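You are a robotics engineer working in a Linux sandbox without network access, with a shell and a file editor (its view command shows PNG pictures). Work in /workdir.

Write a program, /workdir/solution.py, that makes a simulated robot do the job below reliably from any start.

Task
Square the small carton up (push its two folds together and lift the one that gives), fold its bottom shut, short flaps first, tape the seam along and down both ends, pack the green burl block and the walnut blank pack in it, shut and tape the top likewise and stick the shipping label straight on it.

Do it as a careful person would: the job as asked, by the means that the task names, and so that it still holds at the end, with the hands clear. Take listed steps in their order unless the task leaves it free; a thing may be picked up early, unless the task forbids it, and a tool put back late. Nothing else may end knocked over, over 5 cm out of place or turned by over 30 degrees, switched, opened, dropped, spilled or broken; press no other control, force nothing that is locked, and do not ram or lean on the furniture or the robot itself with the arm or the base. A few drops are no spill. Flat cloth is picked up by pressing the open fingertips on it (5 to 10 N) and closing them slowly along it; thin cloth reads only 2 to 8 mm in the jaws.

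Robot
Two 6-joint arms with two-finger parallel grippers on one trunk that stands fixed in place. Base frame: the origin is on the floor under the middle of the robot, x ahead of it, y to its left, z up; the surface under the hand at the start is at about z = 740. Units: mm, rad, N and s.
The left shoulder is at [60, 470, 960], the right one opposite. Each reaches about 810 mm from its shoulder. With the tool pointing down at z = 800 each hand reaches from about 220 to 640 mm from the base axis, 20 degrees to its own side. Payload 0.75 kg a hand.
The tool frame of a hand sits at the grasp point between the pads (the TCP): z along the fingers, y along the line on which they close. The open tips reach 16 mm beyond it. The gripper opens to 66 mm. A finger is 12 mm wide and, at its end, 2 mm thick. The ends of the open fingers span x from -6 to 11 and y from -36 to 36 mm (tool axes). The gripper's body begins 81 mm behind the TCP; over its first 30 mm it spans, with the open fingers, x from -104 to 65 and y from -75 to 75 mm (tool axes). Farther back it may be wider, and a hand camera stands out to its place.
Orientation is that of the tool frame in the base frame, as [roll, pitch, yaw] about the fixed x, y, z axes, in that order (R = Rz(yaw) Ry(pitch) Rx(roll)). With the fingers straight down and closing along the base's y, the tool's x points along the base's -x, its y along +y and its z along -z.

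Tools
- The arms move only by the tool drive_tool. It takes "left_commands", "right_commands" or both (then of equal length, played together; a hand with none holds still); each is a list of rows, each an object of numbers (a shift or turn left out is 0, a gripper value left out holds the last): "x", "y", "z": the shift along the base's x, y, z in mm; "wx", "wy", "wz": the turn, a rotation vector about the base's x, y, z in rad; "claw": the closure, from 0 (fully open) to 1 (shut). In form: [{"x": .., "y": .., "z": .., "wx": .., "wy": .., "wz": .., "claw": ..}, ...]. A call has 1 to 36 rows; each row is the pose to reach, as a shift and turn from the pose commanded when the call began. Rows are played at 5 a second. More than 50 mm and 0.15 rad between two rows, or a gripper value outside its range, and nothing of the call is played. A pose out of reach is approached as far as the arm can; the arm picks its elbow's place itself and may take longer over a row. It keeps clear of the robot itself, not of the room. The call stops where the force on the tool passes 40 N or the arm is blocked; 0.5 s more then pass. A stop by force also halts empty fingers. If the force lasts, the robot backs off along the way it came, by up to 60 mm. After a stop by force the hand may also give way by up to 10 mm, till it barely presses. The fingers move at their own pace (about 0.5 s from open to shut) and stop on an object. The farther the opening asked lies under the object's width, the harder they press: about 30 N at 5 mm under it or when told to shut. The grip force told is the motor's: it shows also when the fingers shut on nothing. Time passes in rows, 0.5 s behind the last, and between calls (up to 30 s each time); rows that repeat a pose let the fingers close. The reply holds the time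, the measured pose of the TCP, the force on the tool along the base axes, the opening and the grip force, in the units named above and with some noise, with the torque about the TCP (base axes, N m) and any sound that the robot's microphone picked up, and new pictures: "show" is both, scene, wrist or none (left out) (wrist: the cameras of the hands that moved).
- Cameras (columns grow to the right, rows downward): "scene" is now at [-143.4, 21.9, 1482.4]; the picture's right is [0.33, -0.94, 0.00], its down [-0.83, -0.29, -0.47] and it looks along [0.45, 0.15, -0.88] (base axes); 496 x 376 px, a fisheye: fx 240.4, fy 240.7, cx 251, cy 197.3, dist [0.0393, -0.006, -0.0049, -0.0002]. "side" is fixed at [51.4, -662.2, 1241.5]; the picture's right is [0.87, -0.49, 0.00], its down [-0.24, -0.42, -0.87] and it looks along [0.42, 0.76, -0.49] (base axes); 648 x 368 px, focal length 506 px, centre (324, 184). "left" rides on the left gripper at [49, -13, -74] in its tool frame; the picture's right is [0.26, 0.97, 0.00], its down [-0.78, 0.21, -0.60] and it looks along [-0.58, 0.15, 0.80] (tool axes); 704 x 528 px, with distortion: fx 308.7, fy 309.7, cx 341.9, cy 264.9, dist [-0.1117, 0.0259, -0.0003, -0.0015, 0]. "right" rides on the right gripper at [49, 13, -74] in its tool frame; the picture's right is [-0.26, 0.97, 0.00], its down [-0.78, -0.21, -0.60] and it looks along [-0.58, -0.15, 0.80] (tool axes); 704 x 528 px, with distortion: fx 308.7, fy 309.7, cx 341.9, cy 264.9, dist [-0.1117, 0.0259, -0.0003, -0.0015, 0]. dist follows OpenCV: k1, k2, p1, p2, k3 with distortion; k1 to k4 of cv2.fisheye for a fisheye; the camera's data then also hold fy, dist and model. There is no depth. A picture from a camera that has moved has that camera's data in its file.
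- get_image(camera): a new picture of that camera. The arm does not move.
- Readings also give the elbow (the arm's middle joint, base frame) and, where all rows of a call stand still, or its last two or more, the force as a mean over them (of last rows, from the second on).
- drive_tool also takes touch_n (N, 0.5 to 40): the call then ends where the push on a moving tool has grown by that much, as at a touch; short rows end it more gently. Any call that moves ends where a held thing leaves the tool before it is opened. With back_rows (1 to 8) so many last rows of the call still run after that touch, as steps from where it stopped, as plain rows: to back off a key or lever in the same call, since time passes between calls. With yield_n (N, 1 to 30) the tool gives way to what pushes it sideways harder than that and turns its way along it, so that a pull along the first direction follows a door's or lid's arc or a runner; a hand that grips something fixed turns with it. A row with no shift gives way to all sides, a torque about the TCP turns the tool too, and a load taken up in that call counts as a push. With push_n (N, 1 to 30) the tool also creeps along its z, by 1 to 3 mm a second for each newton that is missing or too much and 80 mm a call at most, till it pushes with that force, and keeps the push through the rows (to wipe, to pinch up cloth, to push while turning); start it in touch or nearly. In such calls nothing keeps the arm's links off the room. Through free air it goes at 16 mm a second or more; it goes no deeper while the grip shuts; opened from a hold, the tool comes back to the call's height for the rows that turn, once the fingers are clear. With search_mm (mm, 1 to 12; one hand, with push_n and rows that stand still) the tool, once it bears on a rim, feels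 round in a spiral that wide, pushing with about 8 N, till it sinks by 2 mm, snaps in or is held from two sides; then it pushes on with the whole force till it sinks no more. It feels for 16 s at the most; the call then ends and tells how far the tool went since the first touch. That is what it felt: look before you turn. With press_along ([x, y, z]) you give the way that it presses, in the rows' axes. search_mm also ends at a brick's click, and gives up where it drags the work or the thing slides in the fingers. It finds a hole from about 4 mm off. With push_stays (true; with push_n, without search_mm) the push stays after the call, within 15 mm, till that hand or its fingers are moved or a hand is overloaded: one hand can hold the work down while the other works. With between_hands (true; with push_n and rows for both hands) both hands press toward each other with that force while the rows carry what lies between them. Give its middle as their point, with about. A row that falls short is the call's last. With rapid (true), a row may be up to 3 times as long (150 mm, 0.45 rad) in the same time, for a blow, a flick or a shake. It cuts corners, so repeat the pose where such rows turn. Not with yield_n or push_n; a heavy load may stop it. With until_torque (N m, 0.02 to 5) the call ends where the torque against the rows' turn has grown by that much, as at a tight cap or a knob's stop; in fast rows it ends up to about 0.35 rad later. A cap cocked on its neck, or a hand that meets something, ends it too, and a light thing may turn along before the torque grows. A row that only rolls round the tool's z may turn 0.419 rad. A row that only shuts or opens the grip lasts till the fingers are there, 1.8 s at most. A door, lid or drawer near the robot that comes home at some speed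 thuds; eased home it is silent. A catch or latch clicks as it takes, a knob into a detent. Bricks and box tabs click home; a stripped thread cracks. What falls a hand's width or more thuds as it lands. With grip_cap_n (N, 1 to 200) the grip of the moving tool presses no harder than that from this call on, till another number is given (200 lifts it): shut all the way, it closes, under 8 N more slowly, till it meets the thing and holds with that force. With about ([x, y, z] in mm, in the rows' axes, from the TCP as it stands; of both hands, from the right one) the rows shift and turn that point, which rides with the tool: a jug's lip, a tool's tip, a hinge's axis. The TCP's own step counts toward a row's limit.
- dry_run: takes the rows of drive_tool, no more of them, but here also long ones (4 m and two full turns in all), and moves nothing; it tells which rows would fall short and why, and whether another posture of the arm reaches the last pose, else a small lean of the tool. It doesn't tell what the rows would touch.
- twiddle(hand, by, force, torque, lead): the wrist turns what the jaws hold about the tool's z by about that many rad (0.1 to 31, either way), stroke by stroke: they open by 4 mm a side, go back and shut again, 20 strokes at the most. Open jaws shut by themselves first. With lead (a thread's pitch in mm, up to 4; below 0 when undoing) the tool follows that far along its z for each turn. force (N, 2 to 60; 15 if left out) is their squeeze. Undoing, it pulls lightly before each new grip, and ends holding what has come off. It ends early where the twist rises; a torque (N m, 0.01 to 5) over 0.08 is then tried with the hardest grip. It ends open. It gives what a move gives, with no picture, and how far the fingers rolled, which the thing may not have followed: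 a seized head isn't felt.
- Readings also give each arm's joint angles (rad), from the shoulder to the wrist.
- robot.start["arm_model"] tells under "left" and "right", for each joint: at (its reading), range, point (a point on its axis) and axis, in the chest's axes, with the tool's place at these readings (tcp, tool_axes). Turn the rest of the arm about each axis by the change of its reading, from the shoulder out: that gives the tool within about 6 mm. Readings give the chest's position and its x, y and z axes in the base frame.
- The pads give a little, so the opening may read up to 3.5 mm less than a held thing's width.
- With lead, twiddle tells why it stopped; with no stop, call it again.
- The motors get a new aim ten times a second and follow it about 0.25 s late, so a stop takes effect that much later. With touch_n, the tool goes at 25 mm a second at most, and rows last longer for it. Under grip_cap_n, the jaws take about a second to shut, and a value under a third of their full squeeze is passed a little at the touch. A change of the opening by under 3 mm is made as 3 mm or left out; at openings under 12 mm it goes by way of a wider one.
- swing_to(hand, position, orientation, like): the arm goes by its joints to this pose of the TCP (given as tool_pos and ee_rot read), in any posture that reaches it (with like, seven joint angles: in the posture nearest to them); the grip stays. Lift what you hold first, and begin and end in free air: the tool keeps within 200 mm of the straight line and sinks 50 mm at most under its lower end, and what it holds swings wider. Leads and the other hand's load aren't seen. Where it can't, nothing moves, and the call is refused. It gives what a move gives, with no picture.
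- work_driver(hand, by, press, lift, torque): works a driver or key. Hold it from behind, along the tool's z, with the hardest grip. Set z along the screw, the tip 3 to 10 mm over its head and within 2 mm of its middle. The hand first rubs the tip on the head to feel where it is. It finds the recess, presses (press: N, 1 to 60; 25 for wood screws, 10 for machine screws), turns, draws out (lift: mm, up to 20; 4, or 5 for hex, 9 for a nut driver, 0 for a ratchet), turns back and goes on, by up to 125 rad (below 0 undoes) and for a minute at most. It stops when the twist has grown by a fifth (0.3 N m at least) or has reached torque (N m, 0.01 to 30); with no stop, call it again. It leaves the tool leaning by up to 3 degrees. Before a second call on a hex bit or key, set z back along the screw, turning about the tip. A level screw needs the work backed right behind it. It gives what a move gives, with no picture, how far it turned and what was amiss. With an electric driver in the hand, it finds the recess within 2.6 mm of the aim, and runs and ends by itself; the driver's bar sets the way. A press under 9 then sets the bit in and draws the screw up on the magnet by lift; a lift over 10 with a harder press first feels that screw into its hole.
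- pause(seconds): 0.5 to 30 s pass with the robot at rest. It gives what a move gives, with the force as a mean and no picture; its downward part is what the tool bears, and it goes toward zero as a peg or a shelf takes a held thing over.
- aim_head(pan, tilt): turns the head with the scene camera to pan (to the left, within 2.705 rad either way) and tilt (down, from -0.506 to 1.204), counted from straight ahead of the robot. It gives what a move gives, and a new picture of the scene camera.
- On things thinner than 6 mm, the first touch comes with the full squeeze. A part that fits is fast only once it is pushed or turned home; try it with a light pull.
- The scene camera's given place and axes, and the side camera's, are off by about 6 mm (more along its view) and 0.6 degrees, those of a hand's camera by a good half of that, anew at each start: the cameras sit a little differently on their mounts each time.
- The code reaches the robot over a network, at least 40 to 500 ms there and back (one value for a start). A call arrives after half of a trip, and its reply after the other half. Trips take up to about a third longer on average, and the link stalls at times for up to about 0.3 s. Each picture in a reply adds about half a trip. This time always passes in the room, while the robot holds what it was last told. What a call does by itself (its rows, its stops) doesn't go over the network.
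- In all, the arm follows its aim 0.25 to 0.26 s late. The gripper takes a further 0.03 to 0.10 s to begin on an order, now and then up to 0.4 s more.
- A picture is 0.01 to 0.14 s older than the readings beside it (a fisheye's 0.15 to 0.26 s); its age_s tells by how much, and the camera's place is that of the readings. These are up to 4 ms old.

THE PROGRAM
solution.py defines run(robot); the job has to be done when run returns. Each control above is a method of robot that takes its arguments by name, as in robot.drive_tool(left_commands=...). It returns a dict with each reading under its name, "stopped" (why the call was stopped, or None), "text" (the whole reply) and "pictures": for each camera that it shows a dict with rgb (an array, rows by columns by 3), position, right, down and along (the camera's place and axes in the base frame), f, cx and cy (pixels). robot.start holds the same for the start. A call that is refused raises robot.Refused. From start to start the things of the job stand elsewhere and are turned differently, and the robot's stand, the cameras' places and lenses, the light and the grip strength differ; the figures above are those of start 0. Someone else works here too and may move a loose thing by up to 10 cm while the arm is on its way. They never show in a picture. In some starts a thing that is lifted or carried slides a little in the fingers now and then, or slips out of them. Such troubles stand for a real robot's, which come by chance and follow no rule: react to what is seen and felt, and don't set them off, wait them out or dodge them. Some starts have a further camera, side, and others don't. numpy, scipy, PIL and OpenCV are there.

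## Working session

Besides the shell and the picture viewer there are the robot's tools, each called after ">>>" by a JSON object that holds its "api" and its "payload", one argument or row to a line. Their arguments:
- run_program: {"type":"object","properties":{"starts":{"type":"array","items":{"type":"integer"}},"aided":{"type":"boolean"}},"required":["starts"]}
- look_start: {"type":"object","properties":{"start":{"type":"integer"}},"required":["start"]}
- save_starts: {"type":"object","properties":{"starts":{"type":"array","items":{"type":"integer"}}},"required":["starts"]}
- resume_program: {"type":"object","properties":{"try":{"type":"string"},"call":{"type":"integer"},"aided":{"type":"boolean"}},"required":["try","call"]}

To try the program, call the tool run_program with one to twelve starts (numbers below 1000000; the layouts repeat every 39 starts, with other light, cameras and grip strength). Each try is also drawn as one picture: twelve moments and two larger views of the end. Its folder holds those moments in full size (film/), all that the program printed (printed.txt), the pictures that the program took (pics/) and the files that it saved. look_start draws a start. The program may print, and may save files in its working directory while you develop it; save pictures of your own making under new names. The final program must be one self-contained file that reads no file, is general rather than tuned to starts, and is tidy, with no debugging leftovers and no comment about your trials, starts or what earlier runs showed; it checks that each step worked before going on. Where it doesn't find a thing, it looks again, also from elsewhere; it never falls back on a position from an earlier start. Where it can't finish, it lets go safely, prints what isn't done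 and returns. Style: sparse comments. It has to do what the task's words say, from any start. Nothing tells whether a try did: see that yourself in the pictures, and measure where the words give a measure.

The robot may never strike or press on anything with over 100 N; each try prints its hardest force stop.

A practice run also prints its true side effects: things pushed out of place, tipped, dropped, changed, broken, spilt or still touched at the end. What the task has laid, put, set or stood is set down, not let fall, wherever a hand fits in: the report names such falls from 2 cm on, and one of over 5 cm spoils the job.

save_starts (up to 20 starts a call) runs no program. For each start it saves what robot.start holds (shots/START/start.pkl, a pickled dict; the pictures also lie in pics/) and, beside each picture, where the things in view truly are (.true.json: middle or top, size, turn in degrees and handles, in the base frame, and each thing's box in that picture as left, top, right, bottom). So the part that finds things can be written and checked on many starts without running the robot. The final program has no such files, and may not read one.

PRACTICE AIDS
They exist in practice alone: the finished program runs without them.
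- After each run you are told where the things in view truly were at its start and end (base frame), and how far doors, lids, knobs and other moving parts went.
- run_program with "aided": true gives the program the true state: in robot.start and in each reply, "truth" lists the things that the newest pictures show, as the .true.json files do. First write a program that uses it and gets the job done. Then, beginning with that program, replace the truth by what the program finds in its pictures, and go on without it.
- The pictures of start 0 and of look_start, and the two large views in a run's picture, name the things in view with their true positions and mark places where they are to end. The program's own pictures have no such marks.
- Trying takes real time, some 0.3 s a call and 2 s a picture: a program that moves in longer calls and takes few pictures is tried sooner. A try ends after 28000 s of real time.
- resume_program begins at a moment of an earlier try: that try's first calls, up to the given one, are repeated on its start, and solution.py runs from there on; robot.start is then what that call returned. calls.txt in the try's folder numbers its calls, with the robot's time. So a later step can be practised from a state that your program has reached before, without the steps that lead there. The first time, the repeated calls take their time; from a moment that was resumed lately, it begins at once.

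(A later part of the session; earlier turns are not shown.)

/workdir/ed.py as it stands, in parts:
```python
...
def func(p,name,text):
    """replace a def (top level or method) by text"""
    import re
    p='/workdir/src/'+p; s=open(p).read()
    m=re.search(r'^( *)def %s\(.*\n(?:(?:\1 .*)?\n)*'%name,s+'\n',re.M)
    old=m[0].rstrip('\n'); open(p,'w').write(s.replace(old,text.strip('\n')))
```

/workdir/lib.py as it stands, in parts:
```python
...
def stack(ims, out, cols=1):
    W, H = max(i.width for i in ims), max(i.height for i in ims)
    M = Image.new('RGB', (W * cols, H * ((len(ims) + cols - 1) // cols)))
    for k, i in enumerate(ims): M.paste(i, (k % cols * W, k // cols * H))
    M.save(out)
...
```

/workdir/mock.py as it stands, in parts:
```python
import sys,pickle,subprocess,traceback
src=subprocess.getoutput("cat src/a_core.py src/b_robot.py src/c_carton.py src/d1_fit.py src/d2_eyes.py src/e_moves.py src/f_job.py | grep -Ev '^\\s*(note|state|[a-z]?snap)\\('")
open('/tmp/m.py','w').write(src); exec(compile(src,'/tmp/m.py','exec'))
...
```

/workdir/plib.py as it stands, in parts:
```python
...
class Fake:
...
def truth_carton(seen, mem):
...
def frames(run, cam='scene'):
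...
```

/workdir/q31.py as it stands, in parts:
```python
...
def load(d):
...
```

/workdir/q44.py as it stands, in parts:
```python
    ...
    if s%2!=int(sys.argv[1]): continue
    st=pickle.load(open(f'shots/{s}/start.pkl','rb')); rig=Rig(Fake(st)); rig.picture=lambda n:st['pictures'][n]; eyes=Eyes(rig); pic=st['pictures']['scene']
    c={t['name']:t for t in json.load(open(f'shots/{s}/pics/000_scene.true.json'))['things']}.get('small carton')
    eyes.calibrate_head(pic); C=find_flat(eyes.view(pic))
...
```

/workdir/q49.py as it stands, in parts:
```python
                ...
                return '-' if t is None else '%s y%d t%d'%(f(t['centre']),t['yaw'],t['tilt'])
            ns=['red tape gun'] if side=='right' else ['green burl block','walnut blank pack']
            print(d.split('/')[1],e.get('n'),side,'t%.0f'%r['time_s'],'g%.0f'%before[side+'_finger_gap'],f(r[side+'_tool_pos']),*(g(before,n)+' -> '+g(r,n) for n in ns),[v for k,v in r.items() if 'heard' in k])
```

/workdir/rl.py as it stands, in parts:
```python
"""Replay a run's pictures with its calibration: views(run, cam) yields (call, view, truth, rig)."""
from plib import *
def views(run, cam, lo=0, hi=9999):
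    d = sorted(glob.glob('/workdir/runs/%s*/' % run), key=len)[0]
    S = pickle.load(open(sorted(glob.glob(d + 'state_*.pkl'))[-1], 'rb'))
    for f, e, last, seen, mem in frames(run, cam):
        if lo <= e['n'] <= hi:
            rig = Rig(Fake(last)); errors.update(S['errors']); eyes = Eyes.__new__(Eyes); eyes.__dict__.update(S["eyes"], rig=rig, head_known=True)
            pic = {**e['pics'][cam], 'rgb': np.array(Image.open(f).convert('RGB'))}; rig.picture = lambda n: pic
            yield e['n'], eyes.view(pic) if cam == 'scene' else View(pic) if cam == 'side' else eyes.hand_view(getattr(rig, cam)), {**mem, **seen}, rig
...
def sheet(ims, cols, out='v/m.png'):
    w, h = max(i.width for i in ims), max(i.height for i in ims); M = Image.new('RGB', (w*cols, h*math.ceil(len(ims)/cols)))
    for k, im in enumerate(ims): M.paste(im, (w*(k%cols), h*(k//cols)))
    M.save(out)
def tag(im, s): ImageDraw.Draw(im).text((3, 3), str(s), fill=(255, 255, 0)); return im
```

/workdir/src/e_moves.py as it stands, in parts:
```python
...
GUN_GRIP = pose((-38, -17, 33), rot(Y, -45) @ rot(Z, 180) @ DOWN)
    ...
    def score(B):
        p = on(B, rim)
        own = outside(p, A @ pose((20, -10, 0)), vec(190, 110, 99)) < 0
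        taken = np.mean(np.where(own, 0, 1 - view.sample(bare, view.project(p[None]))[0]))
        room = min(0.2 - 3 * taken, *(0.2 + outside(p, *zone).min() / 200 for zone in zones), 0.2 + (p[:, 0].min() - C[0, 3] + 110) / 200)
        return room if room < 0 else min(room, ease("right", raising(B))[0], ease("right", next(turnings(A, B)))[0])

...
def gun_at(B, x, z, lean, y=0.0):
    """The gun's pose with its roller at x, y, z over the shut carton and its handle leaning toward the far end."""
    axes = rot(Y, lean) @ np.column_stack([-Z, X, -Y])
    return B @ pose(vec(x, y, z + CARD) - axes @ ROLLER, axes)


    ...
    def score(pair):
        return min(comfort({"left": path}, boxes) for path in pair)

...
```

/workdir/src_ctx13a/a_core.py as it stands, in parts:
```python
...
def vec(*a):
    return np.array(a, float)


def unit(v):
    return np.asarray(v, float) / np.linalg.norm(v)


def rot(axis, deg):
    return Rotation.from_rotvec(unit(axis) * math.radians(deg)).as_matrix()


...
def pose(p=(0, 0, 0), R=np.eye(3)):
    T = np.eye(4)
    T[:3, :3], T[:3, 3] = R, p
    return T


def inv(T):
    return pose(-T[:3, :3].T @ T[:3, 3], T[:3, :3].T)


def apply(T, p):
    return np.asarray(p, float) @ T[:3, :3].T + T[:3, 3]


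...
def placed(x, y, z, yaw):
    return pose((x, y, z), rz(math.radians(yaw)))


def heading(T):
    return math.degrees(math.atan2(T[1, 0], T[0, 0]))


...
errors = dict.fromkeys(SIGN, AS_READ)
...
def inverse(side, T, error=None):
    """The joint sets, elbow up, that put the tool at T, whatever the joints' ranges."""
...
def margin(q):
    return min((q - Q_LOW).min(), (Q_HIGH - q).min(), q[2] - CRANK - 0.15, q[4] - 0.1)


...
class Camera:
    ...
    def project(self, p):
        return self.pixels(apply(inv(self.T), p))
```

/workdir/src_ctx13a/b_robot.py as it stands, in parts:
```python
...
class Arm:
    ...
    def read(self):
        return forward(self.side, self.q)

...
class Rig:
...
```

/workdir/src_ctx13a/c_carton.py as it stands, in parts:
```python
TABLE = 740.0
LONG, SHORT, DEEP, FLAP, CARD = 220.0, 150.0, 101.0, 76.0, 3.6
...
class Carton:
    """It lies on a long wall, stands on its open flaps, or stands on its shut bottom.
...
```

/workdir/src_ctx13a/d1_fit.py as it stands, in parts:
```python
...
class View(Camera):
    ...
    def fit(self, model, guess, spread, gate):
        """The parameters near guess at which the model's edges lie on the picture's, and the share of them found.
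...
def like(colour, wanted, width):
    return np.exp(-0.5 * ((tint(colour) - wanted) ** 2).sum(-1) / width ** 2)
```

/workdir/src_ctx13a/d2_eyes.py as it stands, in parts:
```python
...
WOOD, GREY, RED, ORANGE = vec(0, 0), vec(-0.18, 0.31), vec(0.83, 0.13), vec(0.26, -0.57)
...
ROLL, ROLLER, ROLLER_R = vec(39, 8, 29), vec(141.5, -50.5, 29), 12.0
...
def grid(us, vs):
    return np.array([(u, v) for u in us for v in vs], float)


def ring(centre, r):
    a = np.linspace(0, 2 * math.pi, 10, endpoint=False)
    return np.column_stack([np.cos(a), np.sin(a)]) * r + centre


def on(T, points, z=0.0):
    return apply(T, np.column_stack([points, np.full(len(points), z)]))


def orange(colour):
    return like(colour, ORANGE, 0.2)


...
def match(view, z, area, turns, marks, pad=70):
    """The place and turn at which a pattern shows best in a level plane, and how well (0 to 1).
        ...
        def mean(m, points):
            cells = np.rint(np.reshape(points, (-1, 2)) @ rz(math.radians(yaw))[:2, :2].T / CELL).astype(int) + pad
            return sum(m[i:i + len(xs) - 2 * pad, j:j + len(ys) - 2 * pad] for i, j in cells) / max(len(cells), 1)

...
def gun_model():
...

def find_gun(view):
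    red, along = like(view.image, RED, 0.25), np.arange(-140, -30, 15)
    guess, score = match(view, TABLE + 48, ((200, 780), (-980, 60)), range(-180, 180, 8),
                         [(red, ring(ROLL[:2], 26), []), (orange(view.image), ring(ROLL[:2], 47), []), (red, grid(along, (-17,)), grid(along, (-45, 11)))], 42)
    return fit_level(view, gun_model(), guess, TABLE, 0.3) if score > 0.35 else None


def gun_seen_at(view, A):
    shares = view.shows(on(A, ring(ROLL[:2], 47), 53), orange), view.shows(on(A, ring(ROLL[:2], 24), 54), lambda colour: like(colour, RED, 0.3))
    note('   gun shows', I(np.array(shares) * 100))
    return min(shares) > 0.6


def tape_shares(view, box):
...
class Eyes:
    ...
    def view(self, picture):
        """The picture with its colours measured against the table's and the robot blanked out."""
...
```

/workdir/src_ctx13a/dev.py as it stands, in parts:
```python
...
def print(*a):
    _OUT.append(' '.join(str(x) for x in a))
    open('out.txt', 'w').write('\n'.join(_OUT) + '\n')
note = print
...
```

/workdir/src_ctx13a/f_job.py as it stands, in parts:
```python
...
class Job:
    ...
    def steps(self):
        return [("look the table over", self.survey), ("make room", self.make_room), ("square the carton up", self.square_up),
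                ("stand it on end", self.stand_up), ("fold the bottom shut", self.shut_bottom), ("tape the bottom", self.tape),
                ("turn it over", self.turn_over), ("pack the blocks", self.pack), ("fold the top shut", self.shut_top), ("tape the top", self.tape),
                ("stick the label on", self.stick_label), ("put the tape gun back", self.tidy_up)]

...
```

View /workdir/v/m.png

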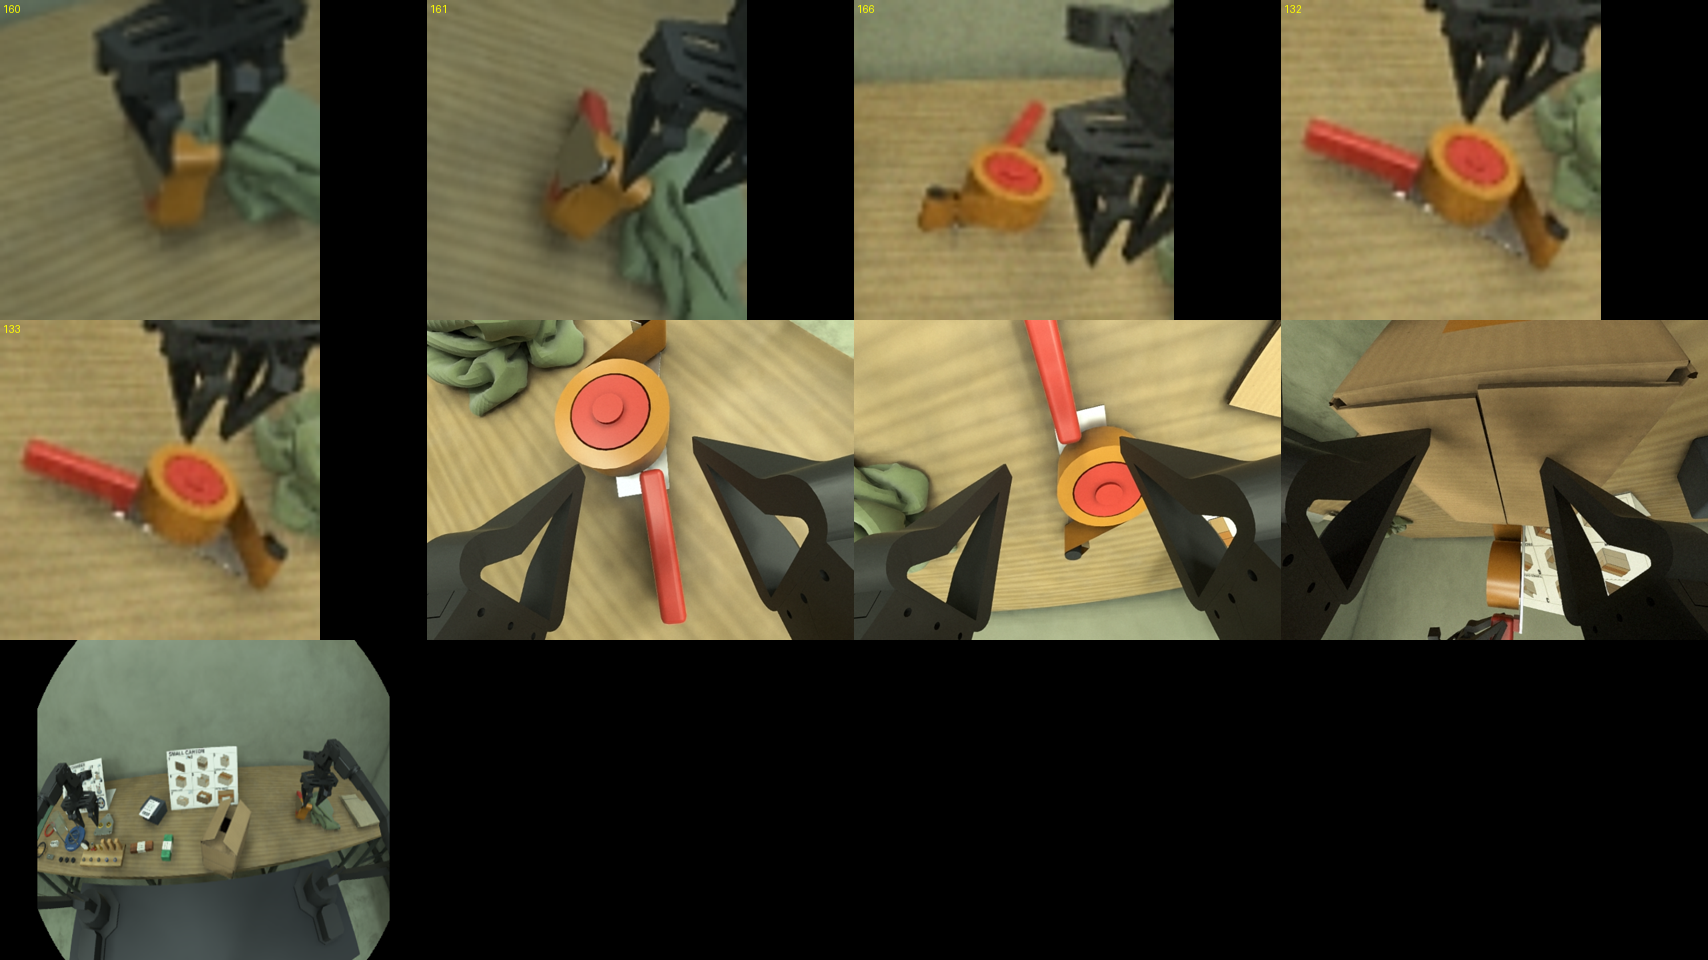

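```bash
cd /workdir && cat > q53.py <<'EOF'
from rl import *
np.set_printoptions(precision=2,suppress=True,linewidth=200)
L=pickle.load(open('runs/088_start20/log.pkl','rb'))
for e in L:
    r=e['reply']
    if 318<=e['n']<=329 and 'right_tool_pos' in r: print(e['n'],r['right_tool_pos'],r['right_joint angles'])
pts=((110, 40, 10), (150, 15, 12), (152, -55, 12), (0, 12, 10),(-97,12,-4), (-130, 8, -60), (-126, -58, -60),(-135,-60,-26), (-170, -45, -20),(-170, -55, -5), (-175, -62, 8),(-180,45,-20))
for B in (placed(365,-85,844.6,-33),placed(365,-105,844.6,-33),placed(365,-105,844.6,-27),placed(400,-85,844.6,-33),placed(352,-115,917,-23)):
    print(B[:3,3],heading(B))
    Q=np.array([inverse('right',gun_at(B,*p)@GUN_GRIP)[0] for p in pts]); print(' q2',Q[:,2],'\n q4',Q[:,4],'\n m ',np.array([margin(q) for q in Q]))
EOF
python3 q53.py
```

```text
318 [331.2, -81.8, 1039.0] [0.906, -0.087, 0.0, 2.028, 0.475, 0.293, -0.386]
319 [202.5, -9.1, 1023.0] [1.52, 0.066, 0.0, 1.909, -1.1, 0.733, 1.018]
320 [119.7, 46.2, 967.0] [1.817, 0.499, 0.0, 1.625, -1.351, 1.23, 0.976]
321 [120.0, 46.7, 955.6] [1.817, 0.522, 0.0, 1.641, -1.377, 1.223, 1.011]
322 [135.9, 39.1, 946.7] [1.789, 0.52, 0.0, 1.676, -1.389, 1.216, 1.004]
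323 [139.4, 36.1, 947.6] [1.782, 0.506, 0.0, 1.698, -1.398, 1.201, 1.004]
324 [140.8, 33.6, 949.0] [1.778, 0.489, 0.0, 1.724, -1.408, 1.187, 1.016]
325 [141.1, 32.6, 949.3] [1.778, 0.483, 0.0, 1.73, -1.412, 1.183, 1.019]
326 [142.5, 31.6, 905.4] [1.775, 0.572, 0.0, 1.751, -1.456, 1.166, 1.141]
327 [201.8, -3.4, 964.8] [1.517, 0.166, 0.0, 2.014, -1.386, 0.635, 1.33]
328 [197.2, -3.3, 964.8] [1.506, 0.15, 0.0, 2.002, -1.272, 0.593, 1.335]
329 [220.2, -14.3, 975.0] [1.339, 0.054, 0.0, 2.096, -1.309, 0.267, 1.478]
[365.  -85.  844.6] -33.0
 q2 [1.48 1.4  1.53 1.78 1.84 1.43 1.48 1.81 1.77 1.92 2.01 1.55] 
 q4 [0.93 0.98 0.85 0.67 0.54 1.36 1.31 0.79 0.77 0.46 0.24 0.98] 
 m  [0.83 0.87 0.75 0.57 0.44 0.63 0.52 0.69 0.67 0.36 0.14 0.88]
[ 365.  -105.   844.6] -33.0
 q2 [1.52 1.43 1.56 1.83 1.91 1.53 1.59 1.9  1.85 1.99 2.08 1.63] 
 q4 [0.95 1.01 0.87 0.69 0.53 1.35 1.3  0.77 0.76 0.44 0.22 0.96] 
 m  [0.85 0.89 0.77 0.59 0.43 0.69 0.58 0.67 0.66 0.34 0.12 0.86]
[ 365.  -105.   844.6] -26.999999999999996
 q2 [1.39 1.26 1.4  1.77 1.94 1.73 1.78 2.02 1.97 2.07 2.12 1.76] 
 q4 [1.05 1.11 0.97 0.78 0.51 1.27 1.23 0.67 0.66 0.35 0.25 0.87] 
 m  [0.93 0.79 0.73 0.68 0.41 0.8  0.67 0.57 0.56 0.25 0.15 0.77]
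[400.  -85.  844.6] -33.0
 q2 [1.32 1.21 1.35 1.66 1.78 1.46 1.52 1.8  1.75 1.87 1.94 1.54] 
 q4 [0.99 1.05 0.91 0.72 0.54 1.29 1.25 0.72 0.71 0.42 0.26 0.92] 
 m  [0.88 0.75 0.69 0.62 0.44 0.65 0.54 0.62 0.61 0.32 0.16 0.82]
[ 352. -115.  917.] -23.0
 q2 [1.13 1.   1.23 1.59 1.81 1.78 1.89 1.99 1.93 2.   2.04 1.65] 
 q4 [1.29 1.34 1.17 1.01 0.75 1.31 1.25 0.76 0.77 0.55 0.5  1.02] 
 m  [0.79 0.65 0.77 0.91 0.65 0.88 0.91 0.66 0.67 0.45 0.4  0.92]
```

```bash
cd /workdir && cat > q54.py <<'EOF'
from rl import *
import re,sys
I=lambda a:str(np.round(a).astype(int).tolist()).replace(',','')
def gunrel(L,n):
    mem={}
    for e in L:
        seen={t['name']:t for t in e['reply'].get('truth',[])}; mem.update(seen)
        if e['n']==n: break
    r=e['reply']; b=truth_carton(seen,mem); t=seen.get('red tape gun')
    if b is None or t is None or 'right_tool_pos' not in r: return '-'
    rim=b.rim if -135<b.yaw<45 else b.rim@placed(0,0,0,180)
    a=Rig(Fake(r)).right; errors.update(ERR)
    c,h=np.array(t['centre']),np.array(t['handles'][0])
    Rm=Rotation.align_vectors([unit(h-c),a.read[:3,1]],[unit(vec(-94,-17,0)),GUN_GRIP[:3,1]],weights=[10,1])[0].as_matrix()
    W=inv(rim)@pose(c-Rm@vec(0,0,29),Rm)
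    return '%s%.0f%s'%(I((apply(W,ROLLER)-CARD*Z)[::2]),math.degrees(math.atan2(-W[0,0],-W[2,0])),''.join('*'+str(v) for k,v in r.items() if 'heard' in k))
for d in sorted(glob.glob('runs/%s*/'%sys.argv[1])):
    s=open(d+'out.txt').read(); L=pickle.load(open(d+'log.pkl','rb')); ERR=pickle.load(open(sorted(glob.glob(d+'state_*.pkl'))[-1],'rb'))['errors']
    for m in re.finditer(r'\[(\d+) t\d+\] near wall',s):
        n=int(m[1]); print(d[14:-1],n,*(gunrel(L,k) for k in range(n,n+4)))
EOF
python3 q54.py 088
```

```text
12 210 [-125 -74]-52*rip [-150 -61]-19 [-155 -64]-19 [-177 -54]-4
12 361 [-124 -66]-56*rip, snap, rip [-144 -60]-23 [-160 -62]-18 [-180 -56]-3
14 179 [-125 -74]-52*rip [-152 -63]-19 [-157 -64]-18 [-178 -56]-4
14 333 [-125 -76]-52*rip, snap, rip [-156 -63]-18 [-158 -66]-19 [-181 -58]-4
20 182 [-124 -66]-55*rip [-142 -59]-22 [-168 -60]-16 [-182 -55]-1
20 326 [-125 -72]-52*rip, snap, rip [-147 -61]-20 [-156 -63]-18 [-179 -56]-3
20 439 [-123 -72]-54 [-150 -63]-20 [-161 -64]-18 [-182 -57]-3
22 214 [-125 -64]-54*rip [-140 -56]-22*snap [-164 -56]-16 [-151 67]2
22 301 [-124 -65]-54 [-142 -56]-21 [-166 -56]-16 [-179 -52]-1
22 468 [-125 -76]-50*rip, snap, rip [-156 -62]-17 [-168 -66]-14 [-190 -53]1
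23 180 [-124 -75]-52*rip [-151 -62]-19 [-163 -62]-17 [-177 -55]-4
23 327 [-125 -66]-56*rip, snap, rip [-141 -60]-24 [-168 -60]-16 [-185 -56]-1
29 180 [-127 -82]-50 [-155 -66]-19 [-167 -71]-17 [-184 -59]-4
29 332 [-128 -83]-48 [-170 -64]-14 [-181 -69]-12 [-184 -56]-5
29 415 [-124 -65]-55 [-144 -61]-22 [-164 -63]-17 [-183 -58]-3
35 233 [-124 -69]-56*rip [-145 -63]-23 [-164 -63]-19 [-184 -58]-3
35 451 [-123 -68]-54*rip, snap, rip [-144 -60]-21 [-154 -62]-19 [-181 -56]-3
9 206 [-125 -66]-55*rip [-143 -58]-22 [-159 -61]-18 [-180 -54]-3
9 359 [-124 -65]-54*rip, snap, rip [-146 -61]-21 [-163 -66]-17 [-184 -57]-3
```

```bash
cd /workdir && cat > q55.py <<'EOF'
import re,sys,glob,pickle
for d in sorted(glob.glob('runs/%s*/'%sys.argv[1])):
    s=open(d+'out.txt').read(); L=pickle.load(open(d+'log.pkl','rb'))
    tags={int(m[1]):m[2] for m in re.finditer(r'\[(\d+) t\d+\] (hover|pressed|edge|on top|half|near end|seated|near wall):',s)}
    out=d[14:-1]; last=None
    for e in L:
        h=[str(v) for k,v in e['reply'].items() if 'heard' in k]
        if e['n'] in tags: last=e['n']
        if tags.get(e['n'])=='hover': out+='\n   '
        if h and last: out+=' %s%s:%s'%(tags[last].replace('near ','n').replace('on ',''),'+%d'%(e['n']-last) if e['n']>last else '',h[0].replace('rip','r').replace('snap','S').replace(', ',''))
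    print(out)
EOF
python3 q55.py 088; python3 - <<'EOF'
import pickle
L=pickle.load(open('/workdir/runs/088_start12/log.pkl','rb'))
print([e['reply']['text'][-300:] for e in L if e['n']==361])
EOF
```

```text
12
    pressed+1:r edge:r top+1:rr half+5:rr nend+1:r nend+4:r nend+5:r nwall:r nwall+5:S
    hover+7:r pressed+1:rSr edge:r edge+5:r top+1:rr half+5:rr nend+1:r nend+4:r nwall:rSr nwall+5:S
14
    pressed+1:r edge:r edge+4:r top+1:rr half+5:rr nend+1:r nend+4:r nwall:r nwall+5:S
    hover+7:r pressed:r pressed+1:rSr edge:r edge+4:r top+1:rr half+5:rr nend+1:r nend+4:r nwall:rSr nwall+5:S
20
    pressed+1:r edge:r edge+4:r top+1:rr half+5:rr nend+1:r nend+4:r nwall:r nwall+5:S
    hover+7:r hover+9:r pressed+1:rSr edge:r edge+4:r top+1:rr half+5:rr nend+1:r nend+4:r nwall:rSr nwall+5:S
   
   
   
   
22
    pressed+1:r edge+5:r top+1:rr half+5:rr nend+1:r nend+4:r nwall:r nwall+1:S nwall+5:thud
    pressed+1:r edge:r top+1:S
    hover+8:r hover+10:r pressed+1:rSr edge:r edge+4:r top+1:rr half+5:rr nend+1:r nend+4:r nwall:rSr nwall+5:S
23
    pressed+1:r edge:r top+1:rr half+5:rr nend+1:r nend+4:r nwall:r nwall+5:S
    hover+8:r pressed:r pressed+1:Sr edge:r top+1:rr half:r half+5:rr nend+1:r nend+4:r nwall:rSr nwall+5:S
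27
29
    pressed+1:r edge:r edge+3:r top+1:rr half+5:rr nend+4:r nwall+5:S
    hover+7:r hover+9:r pressed+1:rSr edge:r edge+3:r half:S half+5:rr nend+4:r nend+8:S
    hover+8:r pressed+1:rSr edge:r edge+4:r top+1:rr nend+1:S
32
35
    pressed+1:r edge:r top+1:rr half+4:r half+5:rr nend+4:r nend+5:r nwall:r nwall+5:S nwall+129:thud
    hover+7:r pressed+1:Sr edge:r edge+5:r top+1:rr half+5:rr nend+1:r nend+4:r nend+5:r nwall:rSr nwall+5:S
9
    pressed+1:r edge:r edge+6:r top+1:rr half+5:rr nend+1:r nend+4:r nend+5:r nwall:r nwall+5:S
    hover+7:r pressed:r pressed+1:rSr edge:r top+1:rr half+5:rr nend+1:r nend+4:r nend+5:r nwall:rSr nwall+5:S
[" 0.0, 1.546, -1.33, 1.297, 1.023]\nright_elbow: [17.7, -245.0, 1163.1]\nright joints allow a turn about the tool's z of: [1.92, -4.014]\nchest position: [-0.4, 0.2, 959.8]\nchest axes: [[1.0, 0.0, 0.0005], [0.0, 1.0, -0.0002], [-0.0005, 0.0002, 1.0]]\nhead pan, tilt: [-0.099, 0.798]\nheard: rip, snap, rip"]
```

```bash
cd /workdir && cat > q56.py <<'EOF'
from rl import *
import sys,re
ims=[]
def unwrap(v,rgb,rim,s,sc):
    ys=np.arange(-80,80,0.6); zs=np.arange(30,-125,-0.6)
    Y_,Z_=np.meshgrid(ys,zs)
    P=np.stack([s*(LONG/2+CARD-np.maximum(Z_,0)),s*Y_,np.minimum(Z_,0)+CARD],-1)
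    px=((v.project(apply(rim,P))+0.25*(sc>1))*sc).astype(np.float32)
    im=cv2.remap(rgb,px,None,cv2.INTER_CUBIC).astype(float); im[50:]*=150/im[60:200,30:230,0].mean()
    im=Image.fromarray(im.clip(0,255).astype(np.uint8)); d=ImageDraw.Draw(im)
    for z in range(0,-121,-20): d.text((0,(30-z)/0.6-5),'- %d'%-z,fill=(0,255,255))
    return im
for run in sys.argv[1:]:
    s=open(f'runs/{run}/out.txt').read()
    for m in re.finditer(r'\[(\d+) t\d+\] see (\w+) .* true \w+ \[(.*)\]\n  tape (.*)',s):
        n=int(m[1]); box=Carton('on flaps' if m[2]=='flaps' else 'on bottom',[float(x) for x in m[3].split()])
        fs={e['n']:f for f,e,*_ in frames(run,'right')}
        for k,v,tr,rig in views(run,'right',n,n+5): ims.append(tag(unwrap(v,np.array(Image.open(fs[k]).convert('RGB')),box.rim,1,2),'        '+run[9:]+' far '+m[2]))
        for k,v,tr,rig in views(run,'scene',n,n): ims.append(tag(unwrap(v,v.rgb,box.rim,-1,1),'        near'))
sheet(ims,6)
EOF
python3 q56.py 088_start29 088_start14 088_start12 088_start23
```

```text
(no output)
```

View /workdir/v/m.png

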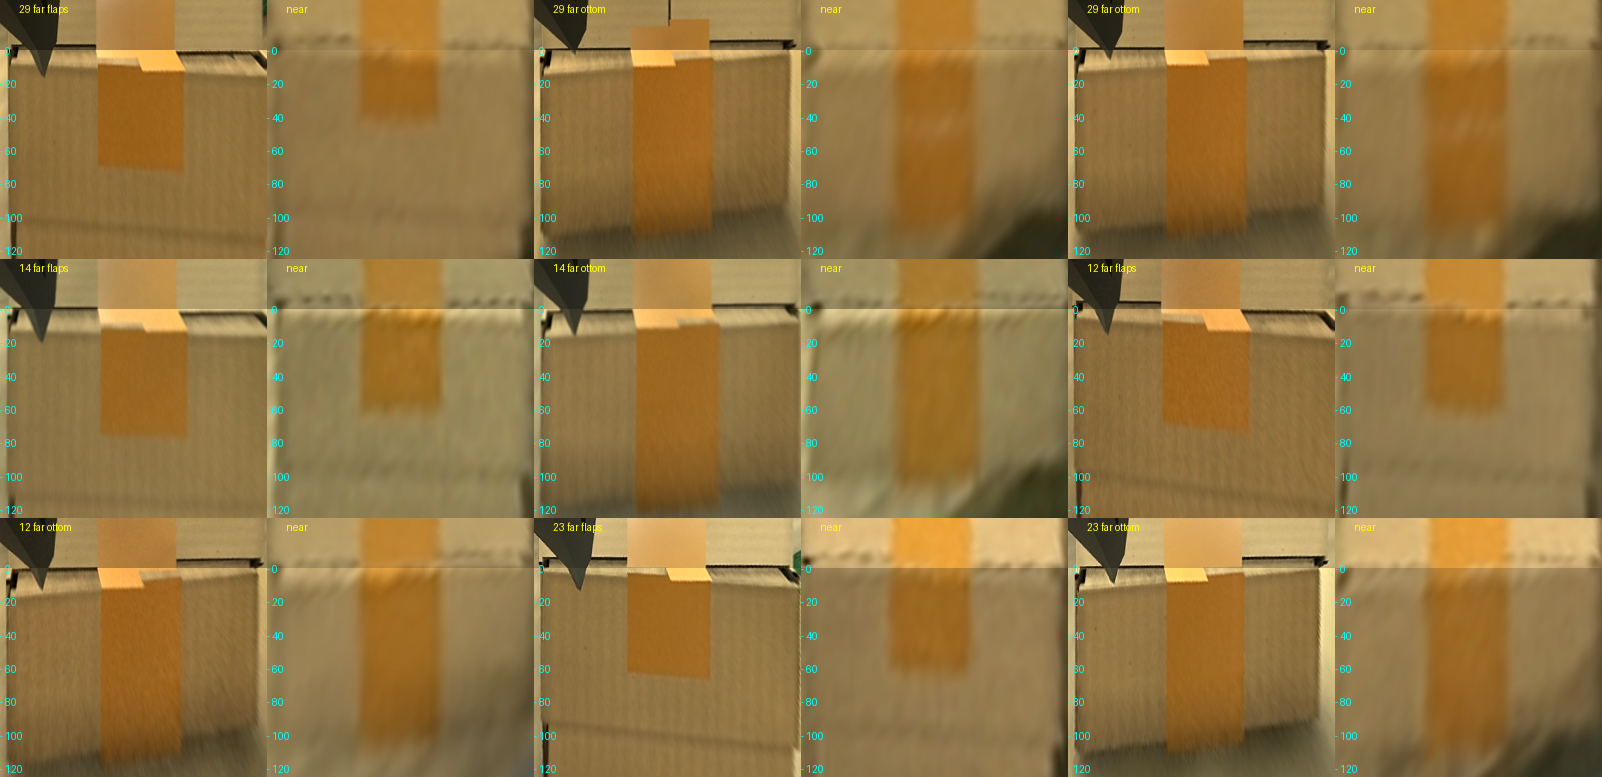

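```bash
cd /workdir; sed -n '/FAILED: the tape doesn/,/== 10/p' runs/088_start29/out.txt | grep -v load | cut -c1-190 | sed 's/ottom \[[-0-9 ]*\] |//' | tail -32; sed -n '/== 5/,/== 6/p' runs/088_start29/out.txt | cut -c1-190 | sed 's/flaps \[[-0-9 ]*\] |//' | tail -17
```

```text
   sight [109 -10 46]
[388 t790] pressed:  roller [124 6 -73] lean 7 roll 1 | grip [-37 -14 29] phi 46 pry -6 g23 e[2 0 -6] F[8 3 -5] M[0 -79 8]
   close [ 4.7  4.4 -2.9 -0.6  0.2  0.2] 0.53
   sight [110 2 -30]
[391 t795] edge:  roller [117 2 6] lean 6 roll -1 | grip [-37 -13 29] phi 46 pry -7 g23 e[0 0 -11] F[3 1 -5] M[14 -26 -4]
   close [-4.6  3.7 -2.9  0.1 -0.5  0.7] 0.58
   sight [102 -2 13]
     slack -1.0+12.4 F [4 2 -2]
     slack 7.0+5.1 F [3 1 2]
     slack 12.1+0.6 F [2 -1 6]
[396 t799] on top:  roller [90 6 10] lean 11 roll 1 | grip [-39 -14 28] phi 45 pry 1 g22 e[-1 2 0] F[2 0 6] M[-15 51 5]
   close [  0.8 -25.3   6.5  -4.5  -3.9  -2.7] 0.40
   sight [6 34 -9]
     slack -1.0+18.2 F [-1 1 -6]
     slack 7.0+11.3 F [0 2 -3]
     slack 15.0+6.4 F [0 0 0]
     slack 21.4+0.4 F [0 -1 3]
[402 t807] half:  roller [5 -24 10] lean 11 roll -2 | grip [-39 -14 29] phi 46 pry 1 g22 e[2 1 0] F[0 -1 3] M[-9 43 9]
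     slack -6.0+6.7 F [-4 6 22]
     slack 0.7+0.3 F [-6 12 32]
     slack -1.0+1.4 F [0 1 2]
[408 t820] near end:  roller [-90 -26 11] lean 6 roll -3 | grip [-39 -13 28] phi 45 pry 1 g22 e[-2 1 -1] F[-1 1 2] M[10 49 2]
  [409] heard: snap
     slack -1.0+14.3 F [-5 5 -5]
     slack 7.0+7.8 F [-6 8 -4]
     slack 14.8+1.3 F [-8 9 -5]
[414 t834] seated:  roller [-124 -25 -22] lean -56 roll -3 | grip [-39 -14 28] phi 46 pry 5 g23 e[-2 0 -7] F[-12 4 -5] M[3 123 4]
[415 t837] near wall:  roller [-124 -27 -65] lean -55 roll -3 | grip [-40 -14 28] phi 45 pry 5 g24 e[0 0 0] F[-8 0 -3] M[-6 123 -4]
  rips [2, 2, 0]
[429 t869] see ottom [367 -92 -32 86 0 92 90 90 90] 0.72 true ottom [370 -93 -32 88 -2 90 90 90 90]
  tape 0.92 1.00 1.00
== 10 stick the label on: call 433 t=881
[165 t326] half:  roller [-7 -6 11] lean 13 roll 1 | grip [-38 -14 31] phi 41 pry 3 g22 e[-1 1 0] F[1 1 2] M[1 36 -9]
     slack -6.0+4.8 F [-3 3 21]
     slack -1.2+0.3 F [-2 3 25]
     slack -1.0+0.2 F [2 1 2]
[171 t339] near end:  roller [-97 -8 10] lean 8 roll 1 | grip [-38 -13 31] phi 41 pry 3 g22 e[0 1 0] F[1 2 2] M[-5 53 3]
     slack -1.0+14.0 F [-7 5 -5]
     slack 7.0+8.0 F [-8 6 -4]
     slack 15.0+4.6 F [-7 6 -5]
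     slack 19.6+4.1 F [-7 7 -4]
     slack 23.7+1.1 F [-8 6 -4]
[179 t355] seated:  roller [-126 -23 -34] lean -52 roll -4 | grip [-37 -13 30] phi 36 pry 9 g25 e[-1 2 -2] F[-10 2 -4] M[-1 124 1]
[180 t358] near wall:  roller [-127 -28 -82] lean -50 roll -6 | grip [-39 -13 30] phi 35 pry 10 g26 e[0 1 2] F[-9 0 -2] M[3 122 -2]
  [185] heard: snap
  rips [2, 3, 0]
[194 t389] see flaps [353 -121 -25 91 1 91 90 89 90] 0.73 true flaps [353 -122 -25 92 0 90 92 90 91]
  tape 1.00 1.00 1.00
== 6 turn it over: call 198 t=402
```

```bash
cd /workdir && cat > q57.py <<'EOF'
from rl import *
ims=[]
def orth(v,rgb,A,z,sc):
    us=np.arange(-170,170,0.7); vs=np.arange(90,-90,-0.7); U,V=np.meshgrid(us,vs)
    px=((v.project(apply(A,np.stack([U,V,0*U+z],-1)))+0.25*(sc>1))*sc).astype(np.float32)
    im=Image.fromarray(cv2.remap(rgb,px,None,cv2.INTER_CUBIC)); d=ImageDraw.Draw(im)
    for u in range(-150,151,50):
        for w in range(-50,51,25): x,y=(u+170)/.7,(90-w)/.7; d.ellipse([x-1,y-1,x+1,y+1],fill=(0,255,255))
    return im
for run,cam,lo,hi in (('088_start27','right',134,136),('088_start27','right',38,40),('088_start12','right',20,32),('088_start23','right',24,30)):
    fs={e['n']:f for f,e,*_ in frames(run,cam)}
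    for k,v,tr,rig in views(run,cam,lo,hi):
        t=tr.get('red tape gun')
        if t is None: continue
        A=placed(*t['centre'][:2],TABLE,t['yaw']); p=v.project(apply(A,(100,0,0)))
        if 0<p[0]<352 and 0<p[1]<264: ims.append(orth(v,np.array(Image.open(fs[k]).convert('RGB')),A,3,2))
A=placed(542,-628,789,155)@pose(R=rot(Y,-20.5)@rot(X,-90))@pose(-29*Z)
for k,v,tr,rig in views('088_start32','scene',161,161): ims.append(orth(v,v.rgb,A,0,1))
sheet(ims,3)
EOF
python3 q57.py
```

```text
(no output)
```

View /workdir/v/m.png

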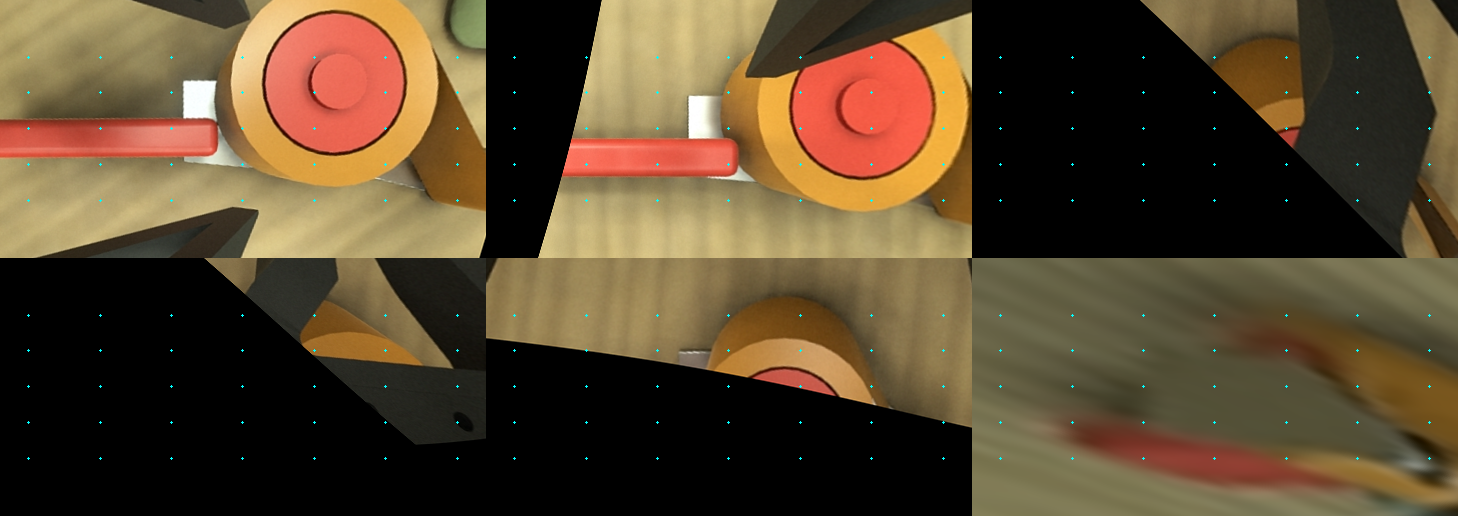

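```bash
cd /workdir && python3 - <<'EOF'
from ed import *
func('d2_eyes.py','find_gun','''
def prism(points, *heights):
    return np.vstack([on(np.eye(4), np.array(points, float), z) for z in heights])


# The gun lies on its side plate; after a fall it may stand on either edge or lie on its other side.
GUN_RESTS = [pose(z * Z, rot(Y, -pitch) @ rot(X, roll)) @ pose(-29 * Z) for z, pitch, roll in ((29, 0, 0), (45.6, 6.7, 90), (48, 20.5, -90), (29, 0, 180))]
HANDLE, REEL = prism(grid((-152, -23), (-27, -7)), 16, 42), prism(ring(ROLL[:2], 54), 5, 53)
NOSE = prism([(70, -36), (137, -62), (152, -52)], 5, 53)
PLATE = prism([(-38, 25), (-38, -30), (148, -52), (140, -28), (50, 25)], 1)
HUBS = [prism(ring(ROLL[:2], 36), z) for z in (4, 54)]


def gun_cover(view, A, colours):
    """For the gun's red and for its orange parts at A: how many pixels are in sight, and how many of them have that colour."""
    eye = apply(inv(A), view.T[:3, 3])
    groups = [[(HANDLE, 1)], [(REEL, 2), (HUBS[int(eye[2] > 29)], 1)], [(NOSE, 2)]]
    parts = sum(sorted(groups, key=lambda group: -np.linalg.norm(group[0][0].mean(0) - eye)), []) + [(PLATE, 0)] * int(eye[2] < 0)
    px = view.project(apply(A, np.vstack([points for points, _ in parts]))).clip(-999, 1999)
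    drawn = np.zeros(view.hidden.shape, np.uint8)
    for part, (_, k) in zip(np.split(px, np.cumsum([len(points) for points, _ in parts])), parts):
        cv2.fillConvexPoly(drawn, cv2.convexHull(np.int32(part * 8)), k, shift=3)
    x, y, w, h = cv2.boundingRect(drawn)
    at = np.s_[y:y + h, x:x + w]
    masks = [(drawn[at] == k) & (view.hidden[at] == 0) for k in (1, 2)]
    return np.array([(mask.sum(), colour[at][mask].sum()) for mask, colour in zip(masks, colours)])


def gun_colours(view):
    return like(view.image, RED, 0.28) > 0.3, orange(view.image) > 0.3


def climb(score, x, steps):
    """The best score near x and its place, found by ever shorter steps."""
    top = score(x), tuple(x)
    for step in steps:
        while (new := max((score(p), tuple(p)) for p in top[1] + step * np.vstack([np.eye(len(x)), -np.eye(len(x))])))[0] > top[0]:
            top = new
    return top


def find_gun(view):
    colours, disc = gun_colours(view), np.vstack([ring((0, 0), r) for r in (15, 35, 55)])
    (*middle, _), score = match(view, TABLE + 40, ((200, 860), (-980, 60)), [0], [(colour, disc, []) for colour in colours], 15)

    def at(x, rest):
        return placed(*x[:2], TABLE, x[2]) @ pose(-20 * X) @ rest

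    def gain(rest):
        return lambda x: gun_cover(view, at(x, rest), colours).sum(0) @ (-0.5, 1)

    fits = []
    for rest in GUN_RESTS if score > 0.08 else ():
        starts = sorted(((*(middle + d), yaw) for d in grid((-25, 0, 25), (-25, 0, 25)) for yaw in range(-180, 180, 20)), key=gain(rest))
        fits += [(*climb(gain(rest), x, (10, 4, 1.5)), rest) for x in starts[-3:]]
    if fits:
        _, guess, rest = max(fits, key=lambda fit: fit[0])
        seen, right = gun_cover(view, at(guess, rest), colours).T
        edges, gate = gun_model()
        x, found = view.fit(lambda x: edges(at(x, rest)), guess, (4, 4, 3), gate)
        note('   gun', I([max(f[0] for f in fits[k:k + 3]) for k in (0, 3, 6, 9)]), I(100 * right / (seen + 1)), '%.2f' % found, I(at(x, rest)[:2, 3]), '%d' % x[2])
        return at(x, rest) if found > 0.3 and np.all(right > 0.55 * seen + 10) else None
''')
func('d2_eyes.py','gun_seen_at','''
def gun_seen_at(view, A):
    seen, red = gun_cover(view, A, gun_colours(view))[0]
    note('   gun shows', seen, red)
    return red > 0.55 * seen
''')
EOF
cat > q58.py <<'EOF'
from rl import *
import sys,os,plib,time
def I(a): return str(np.round(a).astype(int).tolist()).replace(',', '')
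plib.I=I; N=[]; plib.note=lambda *a:N.append(a)
def one(name,v,t):
    N.clear(); t0=time.time(); A=find_gun(v)
    s='%s %s'%(name,' '.join(map(str,N[0][1:4])) if N else '')
    if A is None: s+=' NONE'
    elif t: s+=' z%.0f d%s %.0f'%(A[2,2],I(apply(A,29*Z)-t['centre']),(heading(A)-t['yaw']+180)%360-180)
    print(s,'%.1fs'%(time.time()-t0))
if sys.argv[1]=='shots':
  for s in sorted(map(int,os.listdir('shots'))):
    st=pickle.load(open(f'shots/{s}/start.pkl','rb')); rig=Rig(Fake(st)); rig.picture=lambda n:st['pictures'][n]; eyes=Eyes(rig); pic=st['pictures']['scene']
    one(s,eyes.view(pic),{t['name']:t for t in json.load(open(f'shots/{s}/pics/000_scene.true.json'))['things']}.get('red tape gun'))
else:
  for a in sys.argv[1:]:
    run,lo,hi=a.split(':')
    for k,v,tr,rig in views(run,'scene',int(lo),int(hi)): one('%s %d'%(run,k),v,tr.get('red tape gun'))
EOF
python3 q58.py 088_start32:156:168 088_start27:166:167 088_start27:9:9 088_start22:241:246 088_start35:368:390 088_start9:9:9 088_start12:9:9 088_start14:9:9
```

```text
088_start32 158 [-96 6 38 -50] [61 62] 0.29 NONE 0.3s
088_start32 160 [-90 -15 50 -21] [0 69] 0.46 NONE 0.4s
088_start32 161 [-160 -2 44 -31] [0 68] 0.43 NONE 0.3s
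088_start32 162 [-170 2 30 -45] [0 62] 0.38 NONE 0.4s
088_start27 166 [162 -5 28 82] [75 82] 0.71 z1 d[10 -5 0] 1 0.3s
088_start27 167 [159 -10 27 67] [74 82] 0.68 z1 d[10 -5 0] 1 0.3s
088_start27 9 [264 44 5 47] [84 79] 0.82 0.3s
088_start22 241 [170 -36 34 64] [72 79] 0.68 z1 d[385 -445 -356] 3 0.5s
088_start22 242 [166 -40 28 60] [70 78] 0.68 z1 d[386 -444 -356] 2 0.5s
088_start22 246 [136 -48 14 54] [69 74] 0.68 z1 d[2 -2 0] 3 0.5s
088_start35 371 [214 -29 30 62] [77 78] 0.74 z1 d[190 258 -287] -85 0.5s
088_start35 376 [157 7 -6 58] [75 69] 0.70 z1 d[191 257 -287] -84 0.4s
088_start35 384 [220 -22 40 64] [76 79] 0.74 z1 d[191 258 -287] -85 0.5s
088_start35 385 [209 -30 32 62] [75 77] 0.74 z1 d[191 258 -287] -85 0.5s
088_start35 386 [209 -28 28 60] [74 78] 0.74 z1 d[190 258 -287] -84 0.4s
088_start35 390 [213 -28 32 63] [76 78] 0.74 z1 d[5 1 0] 0 0.5s
088_start9 9 [213 33 14 37] [78 86] 0.80 0.5s
088_start12 9 [272 44 3 56] [84 75] 0.82 0.5s
088_start14 9 [270 30 -6 36] [85 79] 0.85 0.5s
```

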